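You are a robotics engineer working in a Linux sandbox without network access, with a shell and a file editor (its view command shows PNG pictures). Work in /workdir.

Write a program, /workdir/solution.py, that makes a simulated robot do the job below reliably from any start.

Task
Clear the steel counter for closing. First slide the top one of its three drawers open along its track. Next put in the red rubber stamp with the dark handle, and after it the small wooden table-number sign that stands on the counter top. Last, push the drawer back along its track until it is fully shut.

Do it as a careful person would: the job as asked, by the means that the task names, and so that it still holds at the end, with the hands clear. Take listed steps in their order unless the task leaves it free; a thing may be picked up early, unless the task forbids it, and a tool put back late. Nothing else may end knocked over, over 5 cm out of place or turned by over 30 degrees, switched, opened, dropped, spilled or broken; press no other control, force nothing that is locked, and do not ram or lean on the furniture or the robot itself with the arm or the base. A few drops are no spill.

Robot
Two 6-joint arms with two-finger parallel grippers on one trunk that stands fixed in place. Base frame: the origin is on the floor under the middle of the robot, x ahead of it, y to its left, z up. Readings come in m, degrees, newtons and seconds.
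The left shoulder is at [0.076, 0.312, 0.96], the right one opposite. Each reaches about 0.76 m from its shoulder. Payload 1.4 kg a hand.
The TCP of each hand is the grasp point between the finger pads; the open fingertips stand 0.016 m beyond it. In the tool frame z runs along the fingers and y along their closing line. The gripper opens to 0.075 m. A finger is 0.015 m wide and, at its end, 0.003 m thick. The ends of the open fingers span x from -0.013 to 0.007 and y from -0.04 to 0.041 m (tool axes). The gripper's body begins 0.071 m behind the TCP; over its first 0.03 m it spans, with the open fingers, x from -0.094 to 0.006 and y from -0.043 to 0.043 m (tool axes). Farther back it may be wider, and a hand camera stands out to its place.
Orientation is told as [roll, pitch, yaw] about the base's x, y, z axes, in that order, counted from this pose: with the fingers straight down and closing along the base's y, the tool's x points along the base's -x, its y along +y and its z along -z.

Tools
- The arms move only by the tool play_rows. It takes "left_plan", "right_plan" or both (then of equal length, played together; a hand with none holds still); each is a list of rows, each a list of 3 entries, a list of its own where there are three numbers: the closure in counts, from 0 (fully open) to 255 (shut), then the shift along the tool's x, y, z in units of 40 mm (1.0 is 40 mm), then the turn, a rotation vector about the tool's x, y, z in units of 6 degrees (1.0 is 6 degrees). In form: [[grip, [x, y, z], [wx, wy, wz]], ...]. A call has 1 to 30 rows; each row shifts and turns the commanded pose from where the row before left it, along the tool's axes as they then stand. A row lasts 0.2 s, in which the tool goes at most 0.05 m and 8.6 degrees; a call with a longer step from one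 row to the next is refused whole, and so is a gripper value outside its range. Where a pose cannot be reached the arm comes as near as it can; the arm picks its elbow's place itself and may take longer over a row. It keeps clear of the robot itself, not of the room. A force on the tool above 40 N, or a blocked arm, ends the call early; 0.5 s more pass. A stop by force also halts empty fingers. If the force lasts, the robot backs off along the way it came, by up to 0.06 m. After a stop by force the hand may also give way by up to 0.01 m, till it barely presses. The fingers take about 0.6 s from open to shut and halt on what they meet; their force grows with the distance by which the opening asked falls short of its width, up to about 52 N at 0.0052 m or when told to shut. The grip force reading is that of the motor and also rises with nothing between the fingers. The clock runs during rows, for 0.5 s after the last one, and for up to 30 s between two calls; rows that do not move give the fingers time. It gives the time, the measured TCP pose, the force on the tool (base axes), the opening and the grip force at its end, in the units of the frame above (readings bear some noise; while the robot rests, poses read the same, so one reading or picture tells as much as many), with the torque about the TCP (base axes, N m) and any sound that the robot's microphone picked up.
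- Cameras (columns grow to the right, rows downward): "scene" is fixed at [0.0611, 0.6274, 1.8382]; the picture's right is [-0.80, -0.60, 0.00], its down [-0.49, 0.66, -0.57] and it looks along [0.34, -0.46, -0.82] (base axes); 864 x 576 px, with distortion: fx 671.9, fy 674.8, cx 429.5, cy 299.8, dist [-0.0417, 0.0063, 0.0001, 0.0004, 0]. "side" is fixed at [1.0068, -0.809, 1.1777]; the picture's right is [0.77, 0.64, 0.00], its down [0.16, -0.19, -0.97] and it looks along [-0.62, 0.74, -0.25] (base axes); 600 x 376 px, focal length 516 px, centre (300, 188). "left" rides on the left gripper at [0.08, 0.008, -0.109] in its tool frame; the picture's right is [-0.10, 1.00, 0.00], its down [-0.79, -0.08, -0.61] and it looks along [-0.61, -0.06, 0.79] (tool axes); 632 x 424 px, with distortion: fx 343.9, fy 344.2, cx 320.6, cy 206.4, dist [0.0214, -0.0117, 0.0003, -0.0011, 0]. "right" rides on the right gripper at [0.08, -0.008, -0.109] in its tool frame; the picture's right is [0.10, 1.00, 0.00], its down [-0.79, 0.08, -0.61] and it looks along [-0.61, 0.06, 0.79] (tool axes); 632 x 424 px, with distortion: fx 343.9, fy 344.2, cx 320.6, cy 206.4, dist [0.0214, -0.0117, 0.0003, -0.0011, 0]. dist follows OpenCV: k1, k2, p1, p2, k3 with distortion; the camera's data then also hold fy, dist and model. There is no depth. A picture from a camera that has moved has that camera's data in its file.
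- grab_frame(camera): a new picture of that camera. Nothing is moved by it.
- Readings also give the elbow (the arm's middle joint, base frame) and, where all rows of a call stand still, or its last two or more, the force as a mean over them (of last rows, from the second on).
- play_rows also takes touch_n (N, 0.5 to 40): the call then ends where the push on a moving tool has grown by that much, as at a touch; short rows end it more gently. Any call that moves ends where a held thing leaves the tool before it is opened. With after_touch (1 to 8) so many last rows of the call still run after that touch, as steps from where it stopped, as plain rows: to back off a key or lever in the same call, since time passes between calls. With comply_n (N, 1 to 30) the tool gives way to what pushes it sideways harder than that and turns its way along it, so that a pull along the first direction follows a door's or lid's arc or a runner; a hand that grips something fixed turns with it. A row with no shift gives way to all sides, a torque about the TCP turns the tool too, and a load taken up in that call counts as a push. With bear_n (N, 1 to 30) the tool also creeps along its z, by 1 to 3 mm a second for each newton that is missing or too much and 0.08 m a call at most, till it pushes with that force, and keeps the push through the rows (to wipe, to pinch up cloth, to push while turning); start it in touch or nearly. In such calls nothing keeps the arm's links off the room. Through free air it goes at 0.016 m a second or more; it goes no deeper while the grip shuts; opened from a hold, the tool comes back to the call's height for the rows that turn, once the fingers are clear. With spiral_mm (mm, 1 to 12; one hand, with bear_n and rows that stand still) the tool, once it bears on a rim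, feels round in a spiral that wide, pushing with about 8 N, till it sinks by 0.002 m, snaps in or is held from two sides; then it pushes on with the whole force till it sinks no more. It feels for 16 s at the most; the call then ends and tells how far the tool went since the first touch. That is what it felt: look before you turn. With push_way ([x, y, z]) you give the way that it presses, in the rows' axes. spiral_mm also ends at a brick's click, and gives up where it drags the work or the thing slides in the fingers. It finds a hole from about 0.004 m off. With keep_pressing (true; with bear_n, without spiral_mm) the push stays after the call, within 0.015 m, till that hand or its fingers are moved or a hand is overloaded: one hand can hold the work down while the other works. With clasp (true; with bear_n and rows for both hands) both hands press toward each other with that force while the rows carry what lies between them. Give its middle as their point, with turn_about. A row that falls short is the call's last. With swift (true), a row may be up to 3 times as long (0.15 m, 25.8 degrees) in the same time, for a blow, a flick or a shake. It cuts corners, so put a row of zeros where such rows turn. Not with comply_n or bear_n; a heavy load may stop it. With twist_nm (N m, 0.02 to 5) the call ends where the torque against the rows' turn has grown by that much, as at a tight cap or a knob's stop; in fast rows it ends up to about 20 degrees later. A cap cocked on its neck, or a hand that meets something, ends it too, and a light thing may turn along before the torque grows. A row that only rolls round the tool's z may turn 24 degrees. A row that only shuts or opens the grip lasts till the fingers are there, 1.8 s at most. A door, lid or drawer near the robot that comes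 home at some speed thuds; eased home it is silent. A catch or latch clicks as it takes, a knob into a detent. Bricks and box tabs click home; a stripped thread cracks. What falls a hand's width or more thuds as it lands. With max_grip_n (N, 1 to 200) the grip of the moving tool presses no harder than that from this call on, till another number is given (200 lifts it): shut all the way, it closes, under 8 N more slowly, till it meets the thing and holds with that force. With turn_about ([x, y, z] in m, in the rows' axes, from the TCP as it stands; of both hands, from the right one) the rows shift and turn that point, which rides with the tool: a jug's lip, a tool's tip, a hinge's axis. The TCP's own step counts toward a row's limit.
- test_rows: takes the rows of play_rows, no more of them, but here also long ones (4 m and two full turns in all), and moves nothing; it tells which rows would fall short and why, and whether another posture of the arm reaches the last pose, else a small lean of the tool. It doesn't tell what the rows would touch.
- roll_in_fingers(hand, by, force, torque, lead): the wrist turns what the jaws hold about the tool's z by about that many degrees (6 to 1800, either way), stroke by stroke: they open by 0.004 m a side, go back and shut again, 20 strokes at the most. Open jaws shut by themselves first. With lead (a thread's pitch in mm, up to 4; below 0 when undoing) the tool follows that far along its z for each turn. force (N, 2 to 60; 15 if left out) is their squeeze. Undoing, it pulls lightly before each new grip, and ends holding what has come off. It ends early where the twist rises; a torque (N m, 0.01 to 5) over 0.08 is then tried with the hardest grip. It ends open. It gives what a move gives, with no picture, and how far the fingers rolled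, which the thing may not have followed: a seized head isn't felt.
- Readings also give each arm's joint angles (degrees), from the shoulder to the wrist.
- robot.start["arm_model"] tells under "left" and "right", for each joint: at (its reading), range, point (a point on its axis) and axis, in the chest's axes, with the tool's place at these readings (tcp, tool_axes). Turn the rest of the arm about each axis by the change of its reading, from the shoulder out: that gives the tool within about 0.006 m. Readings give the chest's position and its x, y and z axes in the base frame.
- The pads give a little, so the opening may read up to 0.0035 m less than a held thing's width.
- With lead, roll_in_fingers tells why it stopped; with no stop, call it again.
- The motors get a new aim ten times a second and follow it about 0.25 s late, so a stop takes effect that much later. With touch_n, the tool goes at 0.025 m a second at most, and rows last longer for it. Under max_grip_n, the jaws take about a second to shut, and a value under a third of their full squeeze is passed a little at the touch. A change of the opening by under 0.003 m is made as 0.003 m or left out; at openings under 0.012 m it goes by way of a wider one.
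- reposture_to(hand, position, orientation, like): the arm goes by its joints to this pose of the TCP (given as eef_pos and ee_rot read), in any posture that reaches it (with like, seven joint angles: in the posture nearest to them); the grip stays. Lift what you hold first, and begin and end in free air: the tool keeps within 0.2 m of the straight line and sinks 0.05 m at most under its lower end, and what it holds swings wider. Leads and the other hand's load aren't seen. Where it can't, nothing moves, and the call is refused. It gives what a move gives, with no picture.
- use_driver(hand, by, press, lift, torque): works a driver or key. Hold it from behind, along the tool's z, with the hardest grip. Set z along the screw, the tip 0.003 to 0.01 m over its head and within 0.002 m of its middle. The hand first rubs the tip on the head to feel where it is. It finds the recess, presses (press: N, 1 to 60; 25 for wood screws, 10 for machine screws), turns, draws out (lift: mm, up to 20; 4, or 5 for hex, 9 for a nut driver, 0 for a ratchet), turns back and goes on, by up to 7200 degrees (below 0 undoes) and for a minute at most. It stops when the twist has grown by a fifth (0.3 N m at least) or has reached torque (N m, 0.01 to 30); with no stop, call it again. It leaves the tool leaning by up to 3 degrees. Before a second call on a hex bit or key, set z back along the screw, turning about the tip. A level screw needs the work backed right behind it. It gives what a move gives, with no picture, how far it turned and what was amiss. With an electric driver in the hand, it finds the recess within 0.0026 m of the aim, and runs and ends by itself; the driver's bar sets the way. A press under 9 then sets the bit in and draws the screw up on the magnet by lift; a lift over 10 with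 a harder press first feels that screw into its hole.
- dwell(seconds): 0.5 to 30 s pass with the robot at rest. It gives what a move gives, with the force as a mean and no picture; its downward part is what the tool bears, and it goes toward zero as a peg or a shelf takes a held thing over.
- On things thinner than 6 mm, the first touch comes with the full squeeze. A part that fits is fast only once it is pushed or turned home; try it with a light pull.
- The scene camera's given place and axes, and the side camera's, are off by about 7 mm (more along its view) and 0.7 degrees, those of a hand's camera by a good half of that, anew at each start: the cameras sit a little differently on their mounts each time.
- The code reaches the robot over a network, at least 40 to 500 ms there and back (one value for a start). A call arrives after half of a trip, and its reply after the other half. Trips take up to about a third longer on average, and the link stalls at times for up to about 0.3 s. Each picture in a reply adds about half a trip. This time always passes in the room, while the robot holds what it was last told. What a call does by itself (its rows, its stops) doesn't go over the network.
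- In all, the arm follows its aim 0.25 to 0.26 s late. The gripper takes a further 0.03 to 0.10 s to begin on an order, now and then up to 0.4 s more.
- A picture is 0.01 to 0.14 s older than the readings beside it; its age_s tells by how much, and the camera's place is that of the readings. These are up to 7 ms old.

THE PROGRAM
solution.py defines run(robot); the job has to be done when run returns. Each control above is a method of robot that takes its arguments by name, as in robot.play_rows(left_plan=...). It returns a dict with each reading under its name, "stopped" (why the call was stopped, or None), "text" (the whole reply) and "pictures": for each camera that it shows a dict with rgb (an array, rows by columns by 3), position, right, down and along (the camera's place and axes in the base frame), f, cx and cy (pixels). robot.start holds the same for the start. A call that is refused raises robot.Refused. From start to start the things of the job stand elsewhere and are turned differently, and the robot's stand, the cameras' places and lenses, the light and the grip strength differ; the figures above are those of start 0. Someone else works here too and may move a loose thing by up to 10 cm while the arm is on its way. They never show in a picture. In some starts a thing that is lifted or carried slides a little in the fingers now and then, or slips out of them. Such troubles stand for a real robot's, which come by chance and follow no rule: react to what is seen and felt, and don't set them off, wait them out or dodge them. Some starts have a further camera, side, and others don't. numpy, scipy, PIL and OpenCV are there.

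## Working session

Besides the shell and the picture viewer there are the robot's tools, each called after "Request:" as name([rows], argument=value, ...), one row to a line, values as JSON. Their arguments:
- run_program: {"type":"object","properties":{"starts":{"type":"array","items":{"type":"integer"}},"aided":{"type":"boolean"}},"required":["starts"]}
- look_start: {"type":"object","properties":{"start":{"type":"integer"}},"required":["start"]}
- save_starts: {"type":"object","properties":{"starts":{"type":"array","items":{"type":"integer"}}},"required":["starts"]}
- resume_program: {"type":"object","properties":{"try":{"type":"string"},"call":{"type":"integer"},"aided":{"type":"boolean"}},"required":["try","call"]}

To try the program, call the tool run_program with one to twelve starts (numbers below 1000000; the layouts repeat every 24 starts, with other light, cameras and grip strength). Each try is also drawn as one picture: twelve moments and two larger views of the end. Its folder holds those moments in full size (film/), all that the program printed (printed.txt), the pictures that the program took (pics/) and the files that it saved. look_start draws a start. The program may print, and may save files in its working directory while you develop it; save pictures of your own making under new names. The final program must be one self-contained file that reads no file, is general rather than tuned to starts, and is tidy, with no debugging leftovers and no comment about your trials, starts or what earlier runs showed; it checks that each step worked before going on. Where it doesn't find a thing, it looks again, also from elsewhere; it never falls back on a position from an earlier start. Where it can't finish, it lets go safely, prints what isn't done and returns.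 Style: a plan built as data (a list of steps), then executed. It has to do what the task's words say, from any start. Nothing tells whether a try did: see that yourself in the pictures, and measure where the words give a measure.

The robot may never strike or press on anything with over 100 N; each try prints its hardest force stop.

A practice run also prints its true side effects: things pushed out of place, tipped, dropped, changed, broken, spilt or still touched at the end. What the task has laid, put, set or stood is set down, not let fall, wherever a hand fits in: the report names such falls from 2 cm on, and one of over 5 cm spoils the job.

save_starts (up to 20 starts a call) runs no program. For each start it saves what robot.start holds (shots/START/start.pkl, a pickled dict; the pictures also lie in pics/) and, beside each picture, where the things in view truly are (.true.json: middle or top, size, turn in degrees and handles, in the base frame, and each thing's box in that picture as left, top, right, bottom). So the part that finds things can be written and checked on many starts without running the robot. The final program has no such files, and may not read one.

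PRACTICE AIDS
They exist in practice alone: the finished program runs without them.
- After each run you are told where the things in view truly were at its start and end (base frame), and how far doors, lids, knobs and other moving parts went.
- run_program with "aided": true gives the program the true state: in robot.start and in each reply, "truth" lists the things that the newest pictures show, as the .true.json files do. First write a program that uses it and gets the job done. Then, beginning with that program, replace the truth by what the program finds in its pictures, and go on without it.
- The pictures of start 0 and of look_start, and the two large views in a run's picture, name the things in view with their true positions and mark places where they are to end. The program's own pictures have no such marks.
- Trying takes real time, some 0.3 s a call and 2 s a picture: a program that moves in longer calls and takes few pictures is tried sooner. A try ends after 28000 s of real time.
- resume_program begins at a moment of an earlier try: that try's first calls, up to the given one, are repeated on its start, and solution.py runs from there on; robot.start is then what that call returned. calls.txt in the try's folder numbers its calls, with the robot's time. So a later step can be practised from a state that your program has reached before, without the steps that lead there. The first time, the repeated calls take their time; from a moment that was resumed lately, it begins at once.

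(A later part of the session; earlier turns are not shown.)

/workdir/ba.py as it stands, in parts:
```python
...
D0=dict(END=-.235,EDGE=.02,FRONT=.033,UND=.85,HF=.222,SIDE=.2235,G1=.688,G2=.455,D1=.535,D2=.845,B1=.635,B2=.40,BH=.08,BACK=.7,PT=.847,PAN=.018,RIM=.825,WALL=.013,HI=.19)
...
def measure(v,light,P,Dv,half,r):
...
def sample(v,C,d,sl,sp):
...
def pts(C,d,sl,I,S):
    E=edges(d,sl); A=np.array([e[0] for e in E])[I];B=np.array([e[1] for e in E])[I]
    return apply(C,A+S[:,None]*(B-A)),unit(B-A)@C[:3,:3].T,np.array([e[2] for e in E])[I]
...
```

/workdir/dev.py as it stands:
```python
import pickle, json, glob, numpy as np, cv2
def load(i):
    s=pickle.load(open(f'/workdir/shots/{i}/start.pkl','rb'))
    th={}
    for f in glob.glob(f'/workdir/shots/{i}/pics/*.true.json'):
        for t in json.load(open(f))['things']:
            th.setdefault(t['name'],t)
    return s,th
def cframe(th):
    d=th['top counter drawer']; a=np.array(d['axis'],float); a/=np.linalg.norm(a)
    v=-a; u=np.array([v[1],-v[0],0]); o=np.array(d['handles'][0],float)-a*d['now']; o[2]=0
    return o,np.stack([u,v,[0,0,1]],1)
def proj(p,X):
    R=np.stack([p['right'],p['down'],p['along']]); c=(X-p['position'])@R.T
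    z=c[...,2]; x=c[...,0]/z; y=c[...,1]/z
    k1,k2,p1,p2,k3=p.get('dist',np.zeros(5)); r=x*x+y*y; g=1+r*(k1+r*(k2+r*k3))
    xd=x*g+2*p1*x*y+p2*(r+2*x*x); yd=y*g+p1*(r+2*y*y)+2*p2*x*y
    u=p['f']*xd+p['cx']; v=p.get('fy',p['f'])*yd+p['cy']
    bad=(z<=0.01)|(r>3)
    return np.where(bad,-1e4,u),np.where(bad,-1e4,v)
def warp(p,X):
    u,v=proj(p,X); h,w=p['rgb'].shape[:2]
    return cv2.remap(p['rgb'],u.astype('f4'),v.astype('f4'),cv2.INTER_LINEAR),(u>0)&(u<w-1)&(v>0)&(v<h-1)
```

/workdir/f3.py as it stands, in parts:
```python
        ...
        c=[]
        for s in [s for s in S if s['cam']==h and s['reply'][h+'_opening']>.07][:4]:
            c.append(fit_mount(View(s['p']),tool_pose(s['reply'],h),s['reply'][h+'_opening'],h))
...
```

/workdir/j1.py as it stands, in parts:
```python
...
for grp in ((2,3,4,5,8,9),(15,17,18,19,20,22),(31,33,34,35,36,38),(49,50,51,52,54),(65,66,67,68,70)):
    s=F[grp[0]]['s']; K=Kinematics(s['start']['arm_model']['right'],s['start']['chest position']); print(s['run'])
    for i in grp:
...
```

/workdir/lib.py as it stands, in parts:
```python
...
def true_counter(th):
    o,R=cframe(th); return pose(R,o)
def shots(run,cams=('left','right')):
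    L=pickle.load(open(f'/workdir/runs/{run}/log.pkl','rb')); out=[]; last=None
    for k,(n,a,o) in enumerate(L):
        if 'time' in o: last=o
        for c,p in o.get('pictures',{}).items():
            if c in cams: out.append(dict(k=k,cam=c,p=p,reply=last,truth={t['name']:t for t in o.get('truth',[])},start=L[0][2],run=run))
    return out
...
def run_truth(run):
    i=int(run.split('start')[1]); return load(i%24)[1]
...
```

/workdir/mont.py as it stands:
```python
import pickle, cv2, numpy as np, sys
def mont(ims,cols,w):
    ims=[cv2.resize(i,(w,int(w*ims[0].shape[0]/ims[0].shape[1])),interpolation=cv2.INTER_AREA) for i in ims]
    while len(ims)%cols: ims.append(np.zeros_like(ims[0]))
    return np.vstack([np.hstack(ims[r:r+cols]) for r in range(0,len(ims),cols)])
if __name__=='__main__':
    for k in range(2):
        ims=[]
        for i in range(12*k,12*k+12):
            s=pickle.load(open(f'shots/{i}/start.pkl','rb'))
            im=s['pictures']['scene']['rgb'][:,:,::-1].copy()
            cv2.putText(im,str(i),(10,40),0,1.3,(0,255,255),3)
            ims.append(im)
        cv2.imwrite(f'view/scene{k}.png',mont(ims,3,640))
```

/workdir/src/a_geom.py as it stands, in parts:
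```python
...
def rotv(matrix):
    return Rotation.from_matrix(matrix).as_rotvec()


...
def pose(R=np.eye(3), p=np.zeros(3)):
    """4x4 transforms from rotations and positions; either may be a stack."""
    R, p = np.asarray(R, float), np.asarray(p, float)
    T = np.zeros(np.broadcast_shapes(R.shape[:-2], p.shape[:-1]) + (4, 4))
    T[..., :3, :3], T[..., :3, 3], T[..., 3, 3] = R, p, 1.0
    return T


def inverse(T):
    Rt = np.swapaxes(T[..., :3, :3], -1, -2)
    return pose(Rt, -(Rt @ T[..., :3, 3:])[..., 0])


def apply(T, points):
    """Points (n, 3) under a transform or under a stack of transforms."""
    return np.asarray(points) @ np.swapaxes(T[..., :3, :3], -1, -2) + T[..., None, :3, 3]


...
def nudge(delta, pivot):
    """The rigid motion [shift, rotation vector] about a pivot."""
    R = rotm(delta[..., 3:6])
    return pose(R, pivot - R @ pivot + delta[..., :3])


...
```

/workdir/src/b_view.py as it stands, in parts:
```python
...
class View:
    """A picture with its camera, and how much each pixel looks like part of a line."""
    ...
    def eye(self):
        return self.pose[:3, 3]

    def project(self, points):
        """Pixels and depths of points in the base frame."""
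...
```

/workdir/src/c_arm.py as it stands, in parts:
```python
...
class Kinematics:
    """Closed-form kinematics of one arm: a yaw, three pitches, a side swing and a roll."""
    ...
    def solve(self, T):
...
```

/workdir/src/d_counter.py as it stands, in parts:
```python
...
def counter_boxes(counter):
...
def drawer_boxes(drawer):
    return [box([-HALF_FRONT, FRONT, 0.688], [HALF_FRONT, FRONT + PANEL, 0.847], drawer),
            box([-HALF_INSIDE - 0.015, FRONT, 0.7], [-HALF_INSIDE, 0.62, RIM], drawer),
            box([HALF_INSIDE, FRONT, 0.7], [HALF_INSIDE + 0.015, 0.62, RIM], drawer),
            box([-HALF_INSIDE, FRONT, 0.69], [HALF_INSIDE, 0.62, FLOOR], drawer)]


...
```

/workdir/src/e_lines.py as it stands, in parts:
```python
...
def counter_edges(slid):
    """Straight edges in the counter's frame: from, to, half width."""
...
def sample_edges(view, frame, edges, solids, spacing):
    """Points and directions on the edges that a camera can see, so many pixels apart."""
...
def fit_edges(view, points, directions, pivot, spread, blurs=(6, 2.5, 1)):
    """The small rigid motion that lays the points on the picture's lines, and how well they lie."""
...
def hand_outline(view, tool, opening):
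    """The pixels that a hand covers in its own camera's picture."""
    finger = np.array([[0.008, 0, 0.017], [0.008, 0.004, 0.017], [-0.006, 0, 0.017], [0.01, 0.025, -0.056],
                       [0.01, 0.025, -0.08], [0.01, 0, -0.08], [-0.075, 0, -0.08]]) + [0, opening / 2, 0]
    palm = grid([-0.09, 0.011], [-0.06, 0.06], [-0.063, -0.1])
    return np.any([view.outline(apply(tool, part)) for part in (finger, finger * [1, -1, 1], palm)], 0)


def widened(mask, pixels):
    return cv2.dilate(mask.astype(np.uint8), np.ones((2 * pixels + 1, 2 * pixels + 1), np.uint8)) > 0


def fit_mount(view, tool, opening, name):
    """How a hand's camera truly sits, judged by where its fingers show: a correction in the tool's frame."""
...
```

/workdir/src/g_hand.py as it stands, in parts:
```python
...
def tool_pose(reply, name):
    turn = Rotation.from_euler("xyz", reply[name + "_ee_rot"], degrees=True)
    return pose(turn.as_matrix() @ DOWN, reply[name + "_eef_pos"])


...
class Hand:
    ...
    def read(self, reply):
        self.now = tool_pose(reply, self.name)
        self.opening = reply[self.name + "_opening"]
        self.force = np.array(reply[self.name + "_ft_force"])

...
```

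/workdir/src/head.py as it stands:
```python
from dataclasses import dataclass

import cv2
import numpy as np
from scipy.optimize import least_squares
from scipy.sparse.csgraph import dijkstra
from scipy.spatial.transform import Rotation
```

```bash
cd /workdir && cat > j2.py <<'E'
from lib import *
src=open('ba.py').read()
from scipy.ndimage import gaussian_filter1d
exec(src[src.index('D0=dict'):src.index('V=[]')])
d={**D0,'END': -0.2356, 'EDGE': 0.0167, 'FRONT': 0.031, 'UND': 0.8483, 'HF': 0.2218, 'SIDE': 0.2253, 'G1': 0.6868, 'G2': 0.4558, 'D1': 0.5347, 'D2': 0.8441, 'B1': 0.6347, 'B2': 0.4061, 'BH': 0.0799, 'BACK': 0.7151}
out=[]
for r in sys.argv[2:]:
    S=shots(r); C=true_counter(run_truth(r)); M={}
    for h in('left','right'):
        c=[fit_mount(View(s['p']),tool_pose(s['reply'],h),s['reply'][h+'_opening'],h) for s in [s for s in S if s['cam']==h][:5]]
        M[h]=max(c,key=lambda x:x[1])[0]
    for s in S:
        h=s['cam']; v=View(s['p']); T=tool_pose(s['reply'],h); P0=v.pose=T@M[h]@inverse(T)@v.pose
        v.hidden=widened(hand_outline(v,T,s['reply'][h+'_opening']),4)
        p,dd=sample_edges(v,C,counter_edges(0),counter_boxes(C)[:4]+drawer_boxes(C),9)
        if len(p)<30: continue
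        m,q=max([fit_edges(v,p,dd,T[:3,3],np.repeat([.015,.06],3)) for _ in range(2)],key=lambda a:a[1]); v.pose=inverse(m)@P0; light=np.log(v.rgb.astype('f4').mean(2)+12); sig=np.repeat([.03,.1],3)
        for rr in(5,4,3,3,2.5,2.5):
            I,Sx=sample(v,C,d,0,6); P,Dv,hh=pts(C,d,0,I,Sx); mm,n,ok=measure(v,light,P,Dv,hh,rr); P,mm,n,hh=P[ok],mm[ok],n[ok],hh[ok]
            f=lambda P:((v.project(P)[0]-mm)*n).sum(1)
            e=f(P); Jp=np.stack([(f(apply(inverse(nudge(1e-4*u,v.eye)),P))-e)/1e-4 for u in np.eye(6)],1)
            w=1/(1+(e/(rr/3))**2)**2/np.where(hh>.003,2,1)**2/6
            dp=np.r_[v.eye-P0[:3,3],rotv(v.pose[:3,:3]@P0[:3,:3].T)]
            A=Jp.T*w@Jp; v.pose=nudge(np.linalg.solve(A+np.diag(sig**-2),-Jp.T*w@e-dp/sig**2),v.eye)@v.pose
        K=Kinematics(s['start']['arm_model'][h],s['start']['chest position']); Tt=v.pose@inverse(P0)@T; q0=K.solve(T)
        sd=np.sqrt(np.diag(np.linalg.inv(A+np.diag(sig**-2))))
        print(r,h,s['k'],'q %.2f'%q,'in %.2f'%(np.sum(abs(e)<1)/len(ok)),np.degrees(q0).round(),np.degrees(K.solve(Tt)-q0).round(1),((Tt-T)[:3,3]*1000).round(),(sd[:3]*1000).round(1),flush=True)
        out.append(dict(run=r,h=h,k=s['k'],T=T,Tt=Tt,P0=P0,P=v.pose,A=A,q0=q0,qual=q,inl=np.sum(abs(e)<1)/len(ok),model=s['start']['arm_model'][h],chest=s['start']['chest position']))
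pickle.dump(out,open(sys.argv[1],'wb'))
E
export OMP_NUM_THREADS=1; (python j2.py ca.pkl 005_start11 005_start1 > ca.txt &  python j2.py cb.pkl 005_start5 005_start12 > cb.txt; wait); cat ca.txt cb.txt | cut -c5-
```

```text
start11 right 0 q 0.38 in 0.94 [-0. 27.  3. 60. -0. -0.] [-1.8  3.8 -2.9  4.8  2.4  0.1] [-10.  -3.  -6.] [20.8 10.6 18.1]
start11 left 0 q 0.47 in 0.65 [59. 24.  7. 59. -0. 59.] [ 0.2 -1.8  0.6  0.8 -0.   1.9] [-3. -2.  8.] [23.4 30.  18.2]
start11 right 2 q 0.37 in 0.86 [ 68.  28.  -9.  36. -13. -27.] [-3.9  2.8 -2.   6.2  2.4 -2.4] [ 18. -28. -21.] [1.5 2.4 1.2]
start11 right 4 q 0.36 in 0.87 [ 66.  -4.  18.  33. -22. -73.] [-4.7  2.2  0.   3.7  3.8 -3.5] [ 16. -19. -26.] [5.  2.9 2. ]
start11 right 6 q 0.34 in 0.73 [ 29.  50.  35. -52.  34.  69.] [-3.   2.2 -6.  11.8  3.  -1.4] [ 14. -13. -18.] [3.  1.5 1.8]
start11 right 8 q 0.36 in 0.89 [ 50. -13.  21.  44.  -6.   2.] [-5.4  3.3 -1.2  4.6  3.8 -3.4] [  9. -23. -18.] [1.8 3.2 2. ]
start11 right 10 q 0.36 in 0.90 [ 66.  11.  -5.  54. -30. -19.] [-4.3  1.9 -0.4  3.7  2.4 -3.4] [ 16. -24. -16.] [1.7 2.8 1.7]
start11 right 13 q 0.37 in 0.92 [ 66.  12.  -6.  55. -30. -19.] [-4.2  2.  -0.5  3.8  2.5 -3.6] [ 16. -23. -16.] [1.5 3.1 1.7]
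start11 right 16 q 0.37 in 0.90 [ 65.  11.  -6.  54. -31. -19.] [-4.3  1.8 -0.3  3.8  2.4 -3.5] [ 16. -25. -16.] [2.  2.6 1.8]
start11 right 18 q 0.38 in 0.82 [ 11.  76. -18. -20.  79.  84.] [-1.1  2.7 -5.7 11.3  0.9 -0.1] [ 8. -8. -7.] [3.1 2.8 2.5]
start11 right 20 q 0.34 in 0.81 [ 34.  26.  34. -15.  37. -76.] [-4.4  5.3 -6.9 10.2  3.7 -2. ] [ 16. -20. -24.] [12.1  4.   7.1]
start11 right 23 q 0.41 in 0.94 [-0. 27.  3. 72. 69. 77.] [-1.1  4.9 -5.6  7.8  1.6 -0.1] [14. -6.  1.] [3.9 3.3 2.1]
start11 right 25 q 0.34 in 0.81 [ 8. 54. -0.  8. 77. 40.] [ -1.9   6.  -11.9  18.3   1.8  -4.4] [ 15. -13.  -1.] [5.1 2.2 1.4]
start11 right 27 q 0.36 in 0.79 [ 49.  32.  26. -26.  -3. -44.] [-4.2  3.  -4.2  8.5  4.3 -1.8] [ 16. -23. -27.] [2.4 2.5 2.1]
start11 right 30 q 0.36 in 0.78 [ 49.  33.  27. -27.  -3. -44.] [-4.   3.1 -4.   8.2  4.4 -1.9] [ 14. -21. -28.] [2.5 2.8 2.3]
start11 right 33 q 0.35 in 0.78 [ 48.  31.  27. -28.  -4. -45.] [-4.3  2.9 -4.2  8.6  4.3 -1.9] [ 17. -22. -27.] [2.5 2.5 2.1]
start11 right 35 q 0.34 in 0.82 [  74.    5.   37.  -11.  -52. -103.] [-5.1  2.2  1.1  0.1  4.9 -4.7] [ 27. -11. -26.] [1.9 1.9 1.9]
start11 right 37 q 0.33 in 0.85 [ 28.  22. -34.  68.  25.  -7.] [-2.2  7.  -9.2  9.8  1.9 -1. ] [  3. -12. -14.] [2.  2.6 1.9]
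start11 right 39 q 0.40 in 0.92 [ 39.  39. -47.  69.  -0. -59.] [ -2.6   7.2 -11.1  11.4   2.   -0.8] [  0. -22. -18.] [2.6 1.9 1.1]
start11 right 41 q 0.38 in 0.84 [ 17.  39.  44. -50.  48. -26.] [-2.1  3.  -6.7 11.6  2.7 -0.5] [  8.  -8. -17.] [1.9 1.9 4.6]
start11 right 43 q 0.31 in 0.75 [ 38.  50. -33.  54.  35.  36.] [-2.5  5.5 -8.2 11.   1.1 -0.8] [  5. -21.  -8.] [1.7 2.  1.2]
start11 right 46 q 0.31 in 0.70 [ 39.  51. -33.  54.  35.  36.] [-2.5  4.7 -6.6 10.2  1.4 -1.1] [  3. -22.  -8.] [1.9 3.  1.4]
start11 right 49 q 0.31 in 0.67 [ 38.  50. -34.  54.  34.  36.] [-2.9  4.  -5.4  9.6  1.5 -1.3] [  4. -25.  -8.] [1.8 2.1 1.3]
start11 right 51 q 0.37 in 0.88 [ 19.  81. -35.  40.  72.   2.] [ -1.7   7.4 -14.7  18.2   0.8  -2.8] [  4. -13.   3.] [5.7 1.9 2.9]
start11 left 54 q 0.33 in 0.86 [ -25.   -7.   15.   50.   16. -110.] [-1.1 -0.7 -0.  -0.1  0.8  0.3] [-3. -4.  4.] [1.5 2.7 2.3]
start11 left 57 q 0.34 in 0.89 [ -25.   -6.   16.   50.   17. -110.] [-1.2 -0.5 -0.1  0.   1.   0.2] [-3. -5.  4.] [1.4 2.6 2.2]
start11 left 60 q 0.33 in 0.86 [ -26.   -7.   15.   50.   17. -111.] [-1.5 -0.6 -0.1 -0.   0.9  0.2] [-4. -7.  5.] [1.5 2.8 2.4]
start11 left 62 q 0.33 in 0.76 [-44.  27.   8.  62.  36. -94.] [-0.3 -0.2  0.1 -0.7  0.1  0.5] [ 1. -3.  1.] [0.8 1.5 1. ]
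start11 left 64 q 0.35 in 0.84 [-78.  15.  35.  59.  69.  64.] [-0.4  1.2 -0.1 -0.7 -0.1 -0.7] [-1. -2. -5.] [3.3 4.5 3.1]
start11 left 66 q 0.33 in 0.81 [-61.  12.  23.  44.  39. -79.] [-1.   0.1  0.3 -0.6  0.7  0.3] [-3. -4. -0.] [1.3 2.2 1.5]
start11 left 68 q 0.34 in 0.89 [ -49.  -26.   56.   21.   28. -111.] [-1.7 -0.3 -0.1  0.   1.3  0.2] [-4. -5.  3.] [1.8 3.  1.4]
start11 left 71 q 0.33 in 0.86 [-58.  70. -20.  80.  58.  55.] [-0.2  0.4 -1.1  0.2 -0.6 -0.2] [-0. -3. -1.] [1.3 4.6 2.2]
start11 left 74 q 0.33 in 0.88 [-58.  72. -21.  81.  59.  55.] [-0.2  0.5 -0.8 -0.1 -0.5 -0.1] [-1. -2. -3.] [1.3 4.6 2. ]
start11 left 77 q 0.33 in 0.89 [-58.  70. -22.  80.  58.  54.] [-0.5  0.3 -0.8 -0.1 -0.6 -0.2] [-2. -4. -2.] [1.3 4.8 2.2]
start11 left 79 q 0.35 in 0.90 [-58.  43.   9.  47.  65. 102.] [-0.3 -0.6  1.5 -2.3 -0.4  1.1] [-2. -1. -3.] [1.7 3.3 0.8]
start1 right 0 q 0.34 in 0.94 [ 0. 27.  3. 60. -0. -0.] [-0.6 -0.9  0.8 -1.5  2.2 -2.4] [3. 1. 1.] [11.  19.2  5.2]
start1 left 0 q 0.36 in 0.70 [36.  1.  1. 88.  0. 36.] [ 2.7  0.7 -4.1  2.2  1.2 -0.5] [-7. 13. 14.] [ 3.1 24.2  4.8]
start1 right 2 q 0.32 in 0.70 [-16. -17.  47.  39.  55. -32.] [-0.9 -1.   0.   0.2  2.4 -2.6] [1. 0. 7.] [1.9 3.2 1.7]
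start1 right 4 q 0.36 in 0.86 [-4. 64. -8. 33. 64.  9.] [-0.7 -1.   1.7 -3.1  1.7 -1.1] [ 3. -4.  4.] [2.8 1.7 2.3]
start1 right 6 q 0.33 in 0.84 [ 35. -63.  53.  54.  10. -63.] [ 3.8 -1.5 -0.6  0.3 -1.3  0.5] [-6.  6.  7.] [4.8 4.4 2.5]
start1 right 8 q 0.35 in 0.83 [ 50. -14.  21.  45.  -6.   1.] [ 0.  -0.3  0.6 -1.2  1.5 -2.2] [-1.  3. -0.] [1.  2.7 2. ]
start1 right 10 q 0.40 in 0.91 [-6.  5. 42. 51. 66. 74.] [-0.6 -1.6  1.8 -2.8  1.5 -1.4] [-2. -2.  3.] [2.  3.3 1.6]
start1 right 13 q 0.41 in 0.89 [-6.  6. 43. 51. 67. 74.] [-0.8 -1.2  1.4 -2.1  1.5 -2.1] [-1. -3.  3.] [2.2 3.4 1.6]
start1 right 16 q 0.40 in 0.92 [-6.  5. 43. 51. 66. 74.] [-1.3 -1.   1.1 -1.4  1.4 -2.6] [-1. -5.  3.] [2.1 3.1 1.6]
start1 right 18 q 0.38 in 0.90 [ 34. -27.  31.  49.  -0. -33.] [ 0.6 -0.3 -0.3 -0.1  1.3 -1.6] [-1.  6.  3.] [1.5 2.7 2.2]
start1 right 20 q 0.36 in 0.83 [-12.  34.  23.  53.  54. -63.] [-0.6 -0.5  0.  -0.8  2.1 -2.6] [ 8. -0.  3.] [1.4 2.8 3.1]
start1 right 22 q 0.34 in 0.89 [ 11.  76. -18. -19.  79.  84.] [-0.9 -0.3  1.1 -1.5  1.3 -2.3] [-2. -8.  0.] [3.6 1.2 0.9]
start1 right 24 q 0.38 in 0.83 [ 52.  20. -12.  73. -21. -20.] [-0.2 -0.6  1.2 -1.3  2.1 -1.9] [-2.  3. -3.] [2.4 4.7 2.7]
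start1 right 26 q 0.33 in 0.76 [  3.  58. -24.  50.  65. -43.] [-0.2 -0.6  0.1 -1.   1.5 -1.1] [4. 1. 7.] [2.4 2.8 4. ]
start1 right 29 q 0.33 in 0.82 [  3.  59. -24.  49.  66. -43.] [-0.3 -0.7  0.3 -0.5  1.5 -1.7] [ 3. -0.  7.] [2.4 2.5 3.9]
start1 right 32 q 0.34 in 0.76 [  2.  58. -25.  50.  65. -44.] [-0.4 -0.4 -0.1 -0.9  1.5 -1.2] [ 5. -1.  7.] [2.2 2.8 4.2]
start1 right 34 q 0.35 in 0.79 [ -1.  21.  76. -71.  49. -61.] [ 1.2 -6.   0.4  5.6  0.2 -3.4] [-3.  7. 14.] [ 9.6  6.6 15.4]
start1 right 37 q 0.40 in 0.92 [-1. 27.  3. 72. 69. 77.] [-0.7 -2.2  3.4 -4.6  1.4 -0.5] [-3. -4.  2.] [2.8 2.7 1.4]
start1 right 39 q 0.32 in 0.74 [ 8. 54.  0.  8. 77. 40.] [-1.2 -0.5  0.9 -0.8  1.8 -2.8] [-0. -9.  3.] [4.2 1.4 0.9]
start1 right 41 q 0.33 in 0.83 [ 5. 20. 44.  8. 65.  8.] [-0.8 -0.7  0.7 -1.3  1.9 -2.2] [ 1. -2.  4.] [1.1 1.5 1. ]
start1 right 43 q 0.35 in 0.89 [ 96. -47.  70.  16. -69. -77.] [ 1.3  2.7 -0.9  1.   0.6  0.6] [-5.  9. -4.] [1.8 3.  2.1]
start1 right 46 q 0.35 in 0.89 [ 97. -47.  71.  17. -69. -77.] [ 1.6  2.6 -0.8  1.   0.7  0.5] [-5.  9. -4.] [1.8 3.2 2.2]
start1 right 49 q 0.36 in 0.88 [ 96. -47.  70.  16. -70. -77.] [ 1.2  2.6 -1.   1.1  0.7  0.5] [-4.  9. -3.] [1.8 3.2 2.2]
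start1 right 52 q 0.39 in 0.92 [-21.  23.  44.  43.  64.  85.] [-0.8 -1.6  1.5 -1.9  1.4 -2. ] [-2. -2.  6.] [2.7 4.  3. ]
start1 left 55 q 0.29 in 0.80 [-61.  31. -20.  69.  30. -65.] [-0.4  0.6 -0.6 -0.1  1.9 -3.2] [ 4. -4. -0.] [6.6 2.5 1.7]
start1 left 57 q 0.29 in 0.76 [-59.  39. -27.  73.  36. -60.] [-0.5  0.2  0.  -0.4  1.5 -3.4] [ 2. -4. -0.] [5.2 2.2 1.5]
start1 left 59 q 0.34 in 0.83 [ -71.   27.   -4.   76.   42. -102.] [ 0.1 -0.5  1.3 -1.8  1.9 -2.6] [ 7. -2. -0.] [1.5 1.9 1.3]
start1 left 61 q 0.28 in 0.68 [-59.  57. -10.  43.  59. -77.] [-1.2  0.1 -0.3  1.2  1.7 -4.8] [-4. -6.  3.] [3.7 1.  1.5]
start5 right 0 q 0.33 in 0.97 [-0. 27.  3. 60. -0. -0.] [ 0.5 -1.6  2.5 -2.7 -2.6 -1.3] [-0. -6. -2.] [14.7 12.5  8.4]
start5 left 0 q 0.46 in 0.88 [53. 25.  5. 59.  1. 53.] [ 0.7 -0.3 -1.1  3.4 -0.9  1.2] [-6. -5.  7.] [20.3 30.   8.9]
start5 right 2 q 0.35 in 0.83 [-3. 64. -8. 33. 65.  9.] [ 1.9 -2.   4.  -5.4 -3.7  0.9] [-5. 10. -9.] [4.3 2.  3. ]
start5 right 4 q 0.33 in 0.78 [ 66.  -4.  18.  32. -22. -73.] [ 2.8  0.9 -0.9 -0.9 -5.1  0.3] [-5.  8.  9.] [2.5 2.  2.1]
start5 right 6 q 0.30 in 0.73 [ 29.  50.  34. -52.  34.  68.] [ 1.9 -0.4  1.  -2.6 -4.1 -0.6] [-1.  8.  1.] [0.6 0.9 1.1]
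start5 right 8 q 0.33 in 0.87 [ 50. -13.  21.  44.  -6.   2.] [ 2.7  0.7 -1.1 -0.9 -4.6  0.4] [3. 8. 7.] [1.2 3.1 2.3]
start5 right 10 q 0.34 in 0.87 [ 34. -27.  30.  49.  -0. -33.] [ 4.3 -0.2 -0.7 -0.6 -5.8  1.7] [1. 6. 9.] [1.8 3.  2.3]
start5 right 13 q 0.34 in 0.85 [ 34. -27.  31.  50.   0. -33.] [ 4.2 -0.1 -0.7 -0.7 -5.5  1.5] [1. 6. 8.] [1.9 3.3 2.2]
start5 right 16 q 0.33 in 0.87 [ 34. -28.  31.  49.  -0. -33.] [ 3.9 -0.2 -0.8 -0.6 -5.7  1.3] [1. 4. 9.] [1.8 3.2 2.4]
start5 right 18 q 0.32 in 0.83 [ 66.  11.  -5.  54. -30. -19.] [ 2.3  1.3 -1.8 -0.1 -4.4  0.6] [-2. 10.  8.] [1.7 2.9 2.9]
start5 right 20 q 0.34 in 0.87 [ 11.  75. -17. -20.  78.  84.] [ 1.7 -0.   0.9 -4.7 -3.8  1.2] [ 1. 16. -5.] [6.2 1.9 1.2]
start5 right 22 q 0.34 in 0.80 [  3.  60. -25.  50.  66. -43.] [ 1.6 -1.2  2.  -2.8 -3.8 -0.4] [-1.  7. -8.] [2.2 2.2 3.7]
start5 right 24 q 0.39 in 0.92 [-1. 28.  3. 72. 69. 77.] [ 1.7 -3.1  5.  -6.6 -3.   1.3] [-13.   9. -13.] [2.9 2.9 1.7]
start5 right 26 q 0.32 in 0.49 [ 8. 54.  0.  7. 77. 40.] [-0.4 -2.   7.7 -8.3 -1.  -0.7] [-15.  -6. -13.] [6.8 2.2 1.1]
start5 right 29 q 0.34 in 0.76 [ 9. 55.  0.  7. 78. 40.] [ 1.9 -0.5  1.4 -4.6 -3.9  1.1] [-0. 14. -9.] [7.4 1.5 0.8]
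start5 right 32 q 0.32 in 0.53 [ 8. 54. -0.  7. 77. 39.] [-0.4 -1.6  6.9 -7.6 -1.  -0.9] [-13.  -5. -14.] [6.1 1.8 0.9]
start5 right 34 q 0.34 in 0.82 [ 5. 20. 44.  7. 65.  9.] [ 1.9 -1.6  1.9 -3.8 -3.7  0.9] [-1.  5. -6.] [1.8 2.3 1.5]
start5 right 36 q 0.36 in 0.93 [-21.  22.  44.  42.  65.  86.] [ 0.4 -0.7  2.6 -3.5 -2.7 -2.1] [-12.   4. -12.] [4.1 7.7 4.9]
start5 right 39 q 0.37 in 0.89 [ 39.  38. -44.  68.  -0. -59.] [ 1.9 -0.1 -0.3 -1.  -4.1 -0. ] [-0.  7.  7.] [3.6 2.3 1.2]
start5 right 41 q 0.36 in 0.84 [ 17.  38.  45. -49.  49. -26.] [ 2.5 -1.5  1.4 -2.1 -5.2 -0.3] [2. 8. 5.] [1.7 1.6 5.8]
start5 right 43 q 0.35 in 0.84 [-1. 39.  3. 56. 66. 41.] [ 1.6 -1.7  2.8 -4.2 -3.3  0.1] [ -8.   7. -11.] [2.3 2.3 1.1]
start5 right 46 q 0.35 in 0.89 [-1. 39.  4. 56. 68. 42.] [ 1.6 -1.5  2.7 -4.1 -3.2 -0. ] [ -8.   8. -12.] [2.  2.2 1.1]
start5 right 49 q 0.35 in 0.86 [-1. 37.  3. 56. 66. 41.] [ 1.3 -1.9  3.1 -4.5 -3.3  0.2] [ -7.   6. -11.] [2.8 2.5 1.3]
start5 right 51 q 0.30 in 0.82 [ 15.  41. -23.  49.  33.  39.] [ 1.3 -0.4  0.5 -1.9 -3.6 -0.7] [ 4.  4. -4.] [3.6 2.3 1.3]
start5 left 54 q 0.35 in 0.88 [-59.  15.  14.  48.  26. -85.] [ 0.8  1.  -0.8  1.1  1.2  1.2] [ 6.  7. -3.] [1.7 2.4 1.5]
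start5 left 56 q 0.29 in 0.64 [-54.  54. -16.  60.  54. -67.] [ 0.1  1.2 -0.9  0.6  1.8  0.7] [ 4.  4. -1.] [0.6 1.1 1.2]
start5 left 58 q 0.28 in 0.72 [-57.  67. -33.  70.  59. -60.] [ 0.3  0.9 -0.7  0.7  1.5  0.3] [ 4.  5. -0.] [3.8 1.2 1.3]
start5 left 60 q 0.31 in 0.77 [-61.  12.  23.  44.  39. -79.] [ 0.7  1.  -0.3  0.4  1.5  1.6] [ 5.  7. -3.] [1.8 1.7 1.3]
start5 left 63 q 0.31 in 0.77 [-61.  12.  23.  44.  39. -79.] [ 0.5  1.2 -0.5  0.6  1.6  1.3] [ 5.  6. -3.] [1.9 1.8 1.4]
start5 left 66 q 0.32 in 0.85 [-61.  11.  23.  44.  38. -80.] [ 0.5  0.8 -0.   0.1  1.3  1.6] [ 5.  6. -3.] [1.5 1.5 1.2]
start5 left 68 q 0.31 in 0.84 [-59.  39. -27.  73.  36. -60.] [0.1 0.6 0.1 0.4 1.4 0.9] [ 3.  5. -3.] [2.1 2.3 1.3]
start5 left 70 q 0.33 in 0.91 [-61.  89. -31.  68.  73.  55.] [ 1.4  0.9 -1.2  0.6  1.7  1.2] [9. 5. 1.] [0.5 2.5 1.1]
start5 left 72 q 0.34 in 0.76 [-62.  55. -10.  58.  49.  92.] [ 0.6  0.9 -1.1  1.5  1.4  0.3] [5. 4. 1.] [1.5 2.9 0.7]
start5 left 74 q 0.35 in 0.83 [-46.  34. -21.  74.  14. -65.] [ 0.1  1.9 -2.4  2.1  1.3  0.6] [ 3.  3. -2.] [1.6 2.9 1.8]
start5 left 76 q 0.35 in 0.82 [ -52.   62.  -24.   62.   41. -103.] [ 1.   0.7 -0.8  0.6  1.3  1.3] [7. 9. 0.] [0.5 1.7 1.4]
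start5 left 79 q 0.33 in 0.81 [ -52.   64.  -23.   61.   42. -102.] [ 1.   0.8 -0.8  0.6  1.4  1.3] [ 7.  9. -1.] [0.6 2.6 1.5]
start5 left 82 q 0.35 in 0.81 [ -52.   62.  -24.   61.   41. -103.] [ 0.6  0.9 -1.3  1.   1.3  1.1] [6. 6. 0.] [0.6 2.2 1.5]
start5 left 84 q 0.34 in 0.88 [-48.  40. -30.  73.  39. -88.] [ 0.1  1.5 -1.7  1.4  1.1  0.9] [ 3.  3. -3.] [0.8 1.8 1.1]
start5 left 86 q 0.33 in 0.80 [-53.  39. -11.  61.  53. -76.] [-0.2  1.  -0.8  1.7  1.4 -0.2] [-0.  3. -1.] [3.  2.1 0.8]
start5 left 88 q 0.31 in 0.76 [-51.  51. -12.  51.  41. -71.] [ 0.2  0.9 -0.7  0.8  1.5  1. ] [ 3.  6. -1.] [0.5 1.1 1.3]
start5 left 90 q 0.36 in 0.92 [-67.  46.  -1.  59.  60.  98.] [ 0.8 -0.3  2.9 -2.5  1.6  1.4] [ 3.  9. -4.] [1.6 3.4 0.9]
start5 left 92 q 0.32 in 0.91 [-53.  81. -22.  44.  67.  95.] [ 0.8  0.   0.8 -1.7  1.3  2.4] [5. 5. 0.] [1.5 2.9 1.3]
start5 left 95 q 0.32 in 0.96 [-52.  83. -22.  45.  68.  95.] [ 1.1  0.2  0.7 -1.6  1.3  2.3] [ 6.  7. -0.] [1.4 2.8 1.2]
start5 left 98 q 0.33 in 0.90 [-53.  81. -22.  45.  67.  94.] [ 0.8  0.1  0.7 -1.7  1.3  2.4] [5. 5. 0.] [1.8 3.3 1.4]
start5 left 101 q 0.35 in 0.93 [ -54.  -13.   29.   39.   25. -100.] [0.7 0.9 0.1 0.1 0.6 1.8] [ 4.  5. -6.] [2.5 3.1 2.5]
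start12 right 0 q 0.36 in 0.73 [-0. 27.  3. 60. -0. -0.] [ 0.6  0.1  0.7  0.3 -1.4 -2.3] [-5. -2. -3.] [21.3 13.3 13.5]
start12 left 0 q 0.39 in 0.69 [36.  1.  1. 88.  0. 36.] [ 0.6 -0.3 -1.9  0.9 -0.9  0.9] [2. 2. 8.] [19.5 22.5 14.8]
start12 right 2 q 0.35 in 0.88 [ 74.   6.  16.  35. -23.  17.] [-0.8  1.8 -0.3  0.5 -1.8 -4.6] [11. -7. -9.] [1.1 2.2 1.6]
start12 right 4 q 0.38 in 0.89 [ 67.  -4.  18.  33. -22. -73.] [ 0.7  1.7  0.6 -0.5 -2.6 -3.9] [ 3.  2. -8.] [3.4 2.3 2. ]
start12 right 6 q 0.36 in 0.78 [ 29.  50.  34. -52.  35.  68.] [-0.1  0.6 -1.9  3.8 -1.2 -4.7] [  5.  -3. -11.] [2.8 1.2 1.5]
start12 right 8 q 0.36 in 0.88 [ 50. -14.  22.  44.  -6.   2.] [ 0.2  2.1 -0.6  0.6 -2.2 -3.7] [ 7. -4. -8.] [1.2 2.8 1.9]
start12 right 10 q 0.41 in 0.95 [-6.  5. 42. 52. 66. 73.] [ 1.6  0.2  1.2 -3.3 -1.  -0.4] [-4.  6. -9.] [2.4 3.3 2.1]
start12 right 13 q 0.41 in 0.93 [-6.  6. 43. 51. 67. 74.] [ 1.7  0.2  1.2 -3.6 -0.9 -0.1] [-4.  7. -9.] [2.4 3.4 2.1]
start12 right 16 q 0.41 in 0.92 [-6.  5. 42. 52. 66. 73.] [ 1.3  0.3  1.  -3.2 -1.  -0.5] [-3.  5. -9.] [2.5 3.3 2.1]
start12 right 18 q 0.38 in 0.95 [ 66.  11.  -5.  55. -30. -19.] [ 0.1  1.9 -0.7  0.8 -2.4 -3.7] [ 7. -3. -4.] [1.5 2.2 1.6]
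start12 right 20 q 0.34 in 0.78 [ 11.  76. -17. -22.  79.  85.] [ 0.6  2.6 -7.2  9.4 -1.4 -6.6] [10.  8. -8.] [5.5 2.1 1.8]
start12 right 22 q 0.38 in 0.85 [  3.  60. -25.  51.  66. -44.] [ 1.   1.9 -4.4  3.3 -2.3 -2.4] [ 5.  4. -4.] [2.3 2.2 6.1]
start12 right 24 q 0.32 in 0.77 [ 33.  26.  34. -15.  37. -76.] [-2.1  2.9 -3.3  3.1  0.4 -5.2] [18. -9. -9.] [8.  2.3 3.2]
start12 right 27 q 0.43 in 0.96 [-0. 28.  2. 73. 69. 77.] [ 0.9  0.3  0.8 -1.2 -1.1 -2.2] [-5.  5. -8.] [3.1 3.1 1.6]
start12 right 30 q 0.42 in 0.94 [-1. 29.  2. 73. 70. 77.] [ 1.   0.2  0.7 -1.4 -1.1 -1.8] [-5.  6. -8.] [3.  2.9 1.6]
start12 right 33 q 0.42 in 0.95 [-1. 27.  2. 73. 69. 77.] [ 0.6  0.2  0.6 -1.1 -1.2 -2.1] [-4.  3. -8.] [2.9 3.1 1.6]
start12 right 35 q 0.35 in 0.73 [ 8. 54. -0.  8. 77. 40.] [-0.9  2.  -2.6  6.2 -0.2 -7.5] [  1.  -8. -12.] [6.2 2.1 1.1]
start12 right 37 q 0.33 in 0.64 [ 48.  32.  27. -27.  -3. -44.] [-0.6  1.1 -1.6  2.6 -1.2 -4.5] [ 8. -7. -6.] [2.6 2.9 3.3]
start12 right 39 q 0.36 in 0.82 [ 5. 20. 43.  8. 64.  7.] [ 1.   0.9 -1.5  1.5 -2.2 -2.6] [ 3.  2. -7.] [2.1 2.4 1.4]
start12 right 41 q 0.34 in 0.80 [ 65.  -1.  33.  16. -16.  34.] [-1.   1.7 -0.5  0.8 -1.2 -4.7] [ 10.  -9. -10.] [1.2 2.  1.4]
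start12 right 43 q 0.40 in 0.94 [ 96. -48.  70.  18. -69. -77.] [ -2.3   0.9   3.1  -8.4  -0.4 -10.5] [ 6.  1. -1.] [1.9 4.1 2.8]
start12 right 46 q 0.40 in 0.94 [ 97. -47.  71.  17. -69. -77.] [ -1.9   1.3   3.1  -8.6  -0.5 -10.3] [ 5.  2. -2.] [1.9 3.8 2.7]
start12 right 49 q 0.39 in 0.94 [ 97. -48.  69.  17. -70. -77.] [ -2.2   0.8   3.1  -8.4  -0.5 -10.4] [ 6.  1. -1.] [1.9 4.2 2.9]
start12 right 51 q 0.34 in 0.85 [ 34.  49. -36.  65.  40. -72.] [ 0.1  3.9 -7.   4.7 -2.5 -3.3] [10. -2. -4.] [4.7 1.5 0.9]
start12 left 55 q 0.33 in 0.79 [-51.  43. -14.  62.  35. -80.] [-0.  -1.   2.1 -2.1  0.   0.6] [-0.  1. -2.] [0.8 1.5 0.9]
start12 left 57 q 0.28 in 0.45 [ -57.   -5.   29.   62.   17. -109.] [ 5.   0.4 -0.4 -1.8 -2.8  2.3] [17.  3.  1.] [2.7 4.6 2.1]
start12 left 59 q 0.34 in 0.87 [ -67.  -13.   53.   30.   46. -110.] [-0.7  0.  -0.2  0.5  0.3 -0.3] [-2. -1.  1.] [1.1 1.6 1.3]
start12 left 61 q 0.32 in 0.81 [-61.  11.  24.  43.  39. -80.] [-0.7 -0.2  0.5 -0.7  0.2  0.1] [-3. -3. -0.] [1.2 1.8 1.1]
start12 left 63 q 0.34 in 0.82 [-58.  70. -21.  80.  59.  55.] [-0.4  0.2  0.7 -0.9 -1.1 -1. ] [-5.  1. -6.] [0.9 2.1 0.7]
start12 left 66 q 0.33 in 0.87 [-58.  72. -22.  81.  59.  55.] [ 0.   0.3  0.5 -0.7 -1.1 -0.8] [-3.  3. -6.] [1.  2.  0.6]
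start12 left 69 q 0.34 in 0.81 [-58.  70. -22.  80.  58.  55.] [-0.3  0.2  0.5 -0.8 -1.1 -0.9] [-5.  1. -6.] [1.  2.2 0.7]
start12 left 71 q 0.34 in 0.90 [-58.  44.   7.  48.  65. 102.] [-0.5 -0.2  1.7 -1.4 -0.7 -0.9] [-6.  2. -7.] [1.5 2.1 0.6]
start12 left 73 q 0.28 in 0.77 [-49.  55. -17.  66.  42. -46.] [-0.4 -0.7  1.6 -2.2 -0.2  0.1] [-1. -3. -3.] [4.5 1.4 1.2]
start12 left 75 q 0.33 in 0.77 [-58.  76. -23.  69.  73.  33.] [ 0.1  0.4 -0.2  0.4 -0.9 -1.3] [-2.  3. -4.] [1.2 1.7 1.6]
start12 left 77 q 0.33 in 0.82 [-61.  32.  17.  51.  70. 110.] [-0.4  0.3  1.2 -0.3 -0.4 -1.8] [-5.  3. -7.] [1.8 1.3 1.3]
start12 left 79 q 0.28 in 0.76 [-71.  24.  10.  77.  50. -85.] [-0.3  0.6 -0.1 -0.3 -0.2 -1. ] [-1. -3. -4.] [1.7 1.9 0.9]
start12 left 82 q 0.28 in 0.74 [-72.  24.  10.  78.  50. -86.] [-0.4  0.8 -0.3 -0.1 -0.3 -1.1] [-2. -3. -4.] [1.8 1.9 0.9]
start12 left 85 q 0.30 in 0.72 [-72.  23.  10.  77.  49. -86.] [-0.5  0.6 -0.2 -0.4 -0.3 -0.8] [-2. -4. -4.] [1.8 2.1 1. ]
start12 left 87 q 0.32 in 0.78 [ -72.   27.   -3.   76.   43. -103.] [-0.8  0.6 -0.  -0.4  0.  -0.6] [-4. -5. -4.] [1.2 2.4 1.5]
start12 left 90 q 0.37 in 0.94 [-67.  44.  -1.  59.  61.  98.] [-0.6 -0.3  2.3 -1.9 -0.6 -0.8] [-6.  2. -8.] [2.  3.6 0.9]
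start12 left 92 q 0.30 in 0.72 [-73.  11.  25.  71.  63. 101.] [-1.1  1.3  0.5  0.7 -0.8 -3.1] [-6. -0. -9.] [1.8 1.5 2.2]
start12 left 94 q 0.33 in 0.81 [-55.  54. -10.  62.  63. 108.] [-0.6 -0.1  1.3 -0.5 -0.7 -1.3] [-6. -0. -5.] [2.5 1.4 0.6]
start12 left 96 q 0.35 in 0.68 [-60.  55.  -6.  72.  44.  98.] [-0.4  0.3  0.2 -0.6 -1.1 -0.5] [-4. -1. -5.] [2.9 2.7 1. ]
start12 left 99 q 0.35 in 0.65 [-60.  57.  -6.  73.  44.  98.] [-0.2  1.  -1.5  0.8 -1.2 -0.8] [-2. -3. -4.] [2.9 2.1 1.2]
start12 left 102 q 0.35 in 0.66 [-61.  55.  -6.  73.  42.  97.] [-0.8  1.  -1.4  0.7 -1.1 -1. ] [-5. -6. -4.] [3.  2.4 1.2]
start12 left 104 q 0.33 in 0.85 [-61.  72. -21.  72.  72.  57.] [-0.3  1.3 -0.8  1.2 -0.8 -2.3] [-4.  1. -7.] [0.9 1.9 0.7]
```

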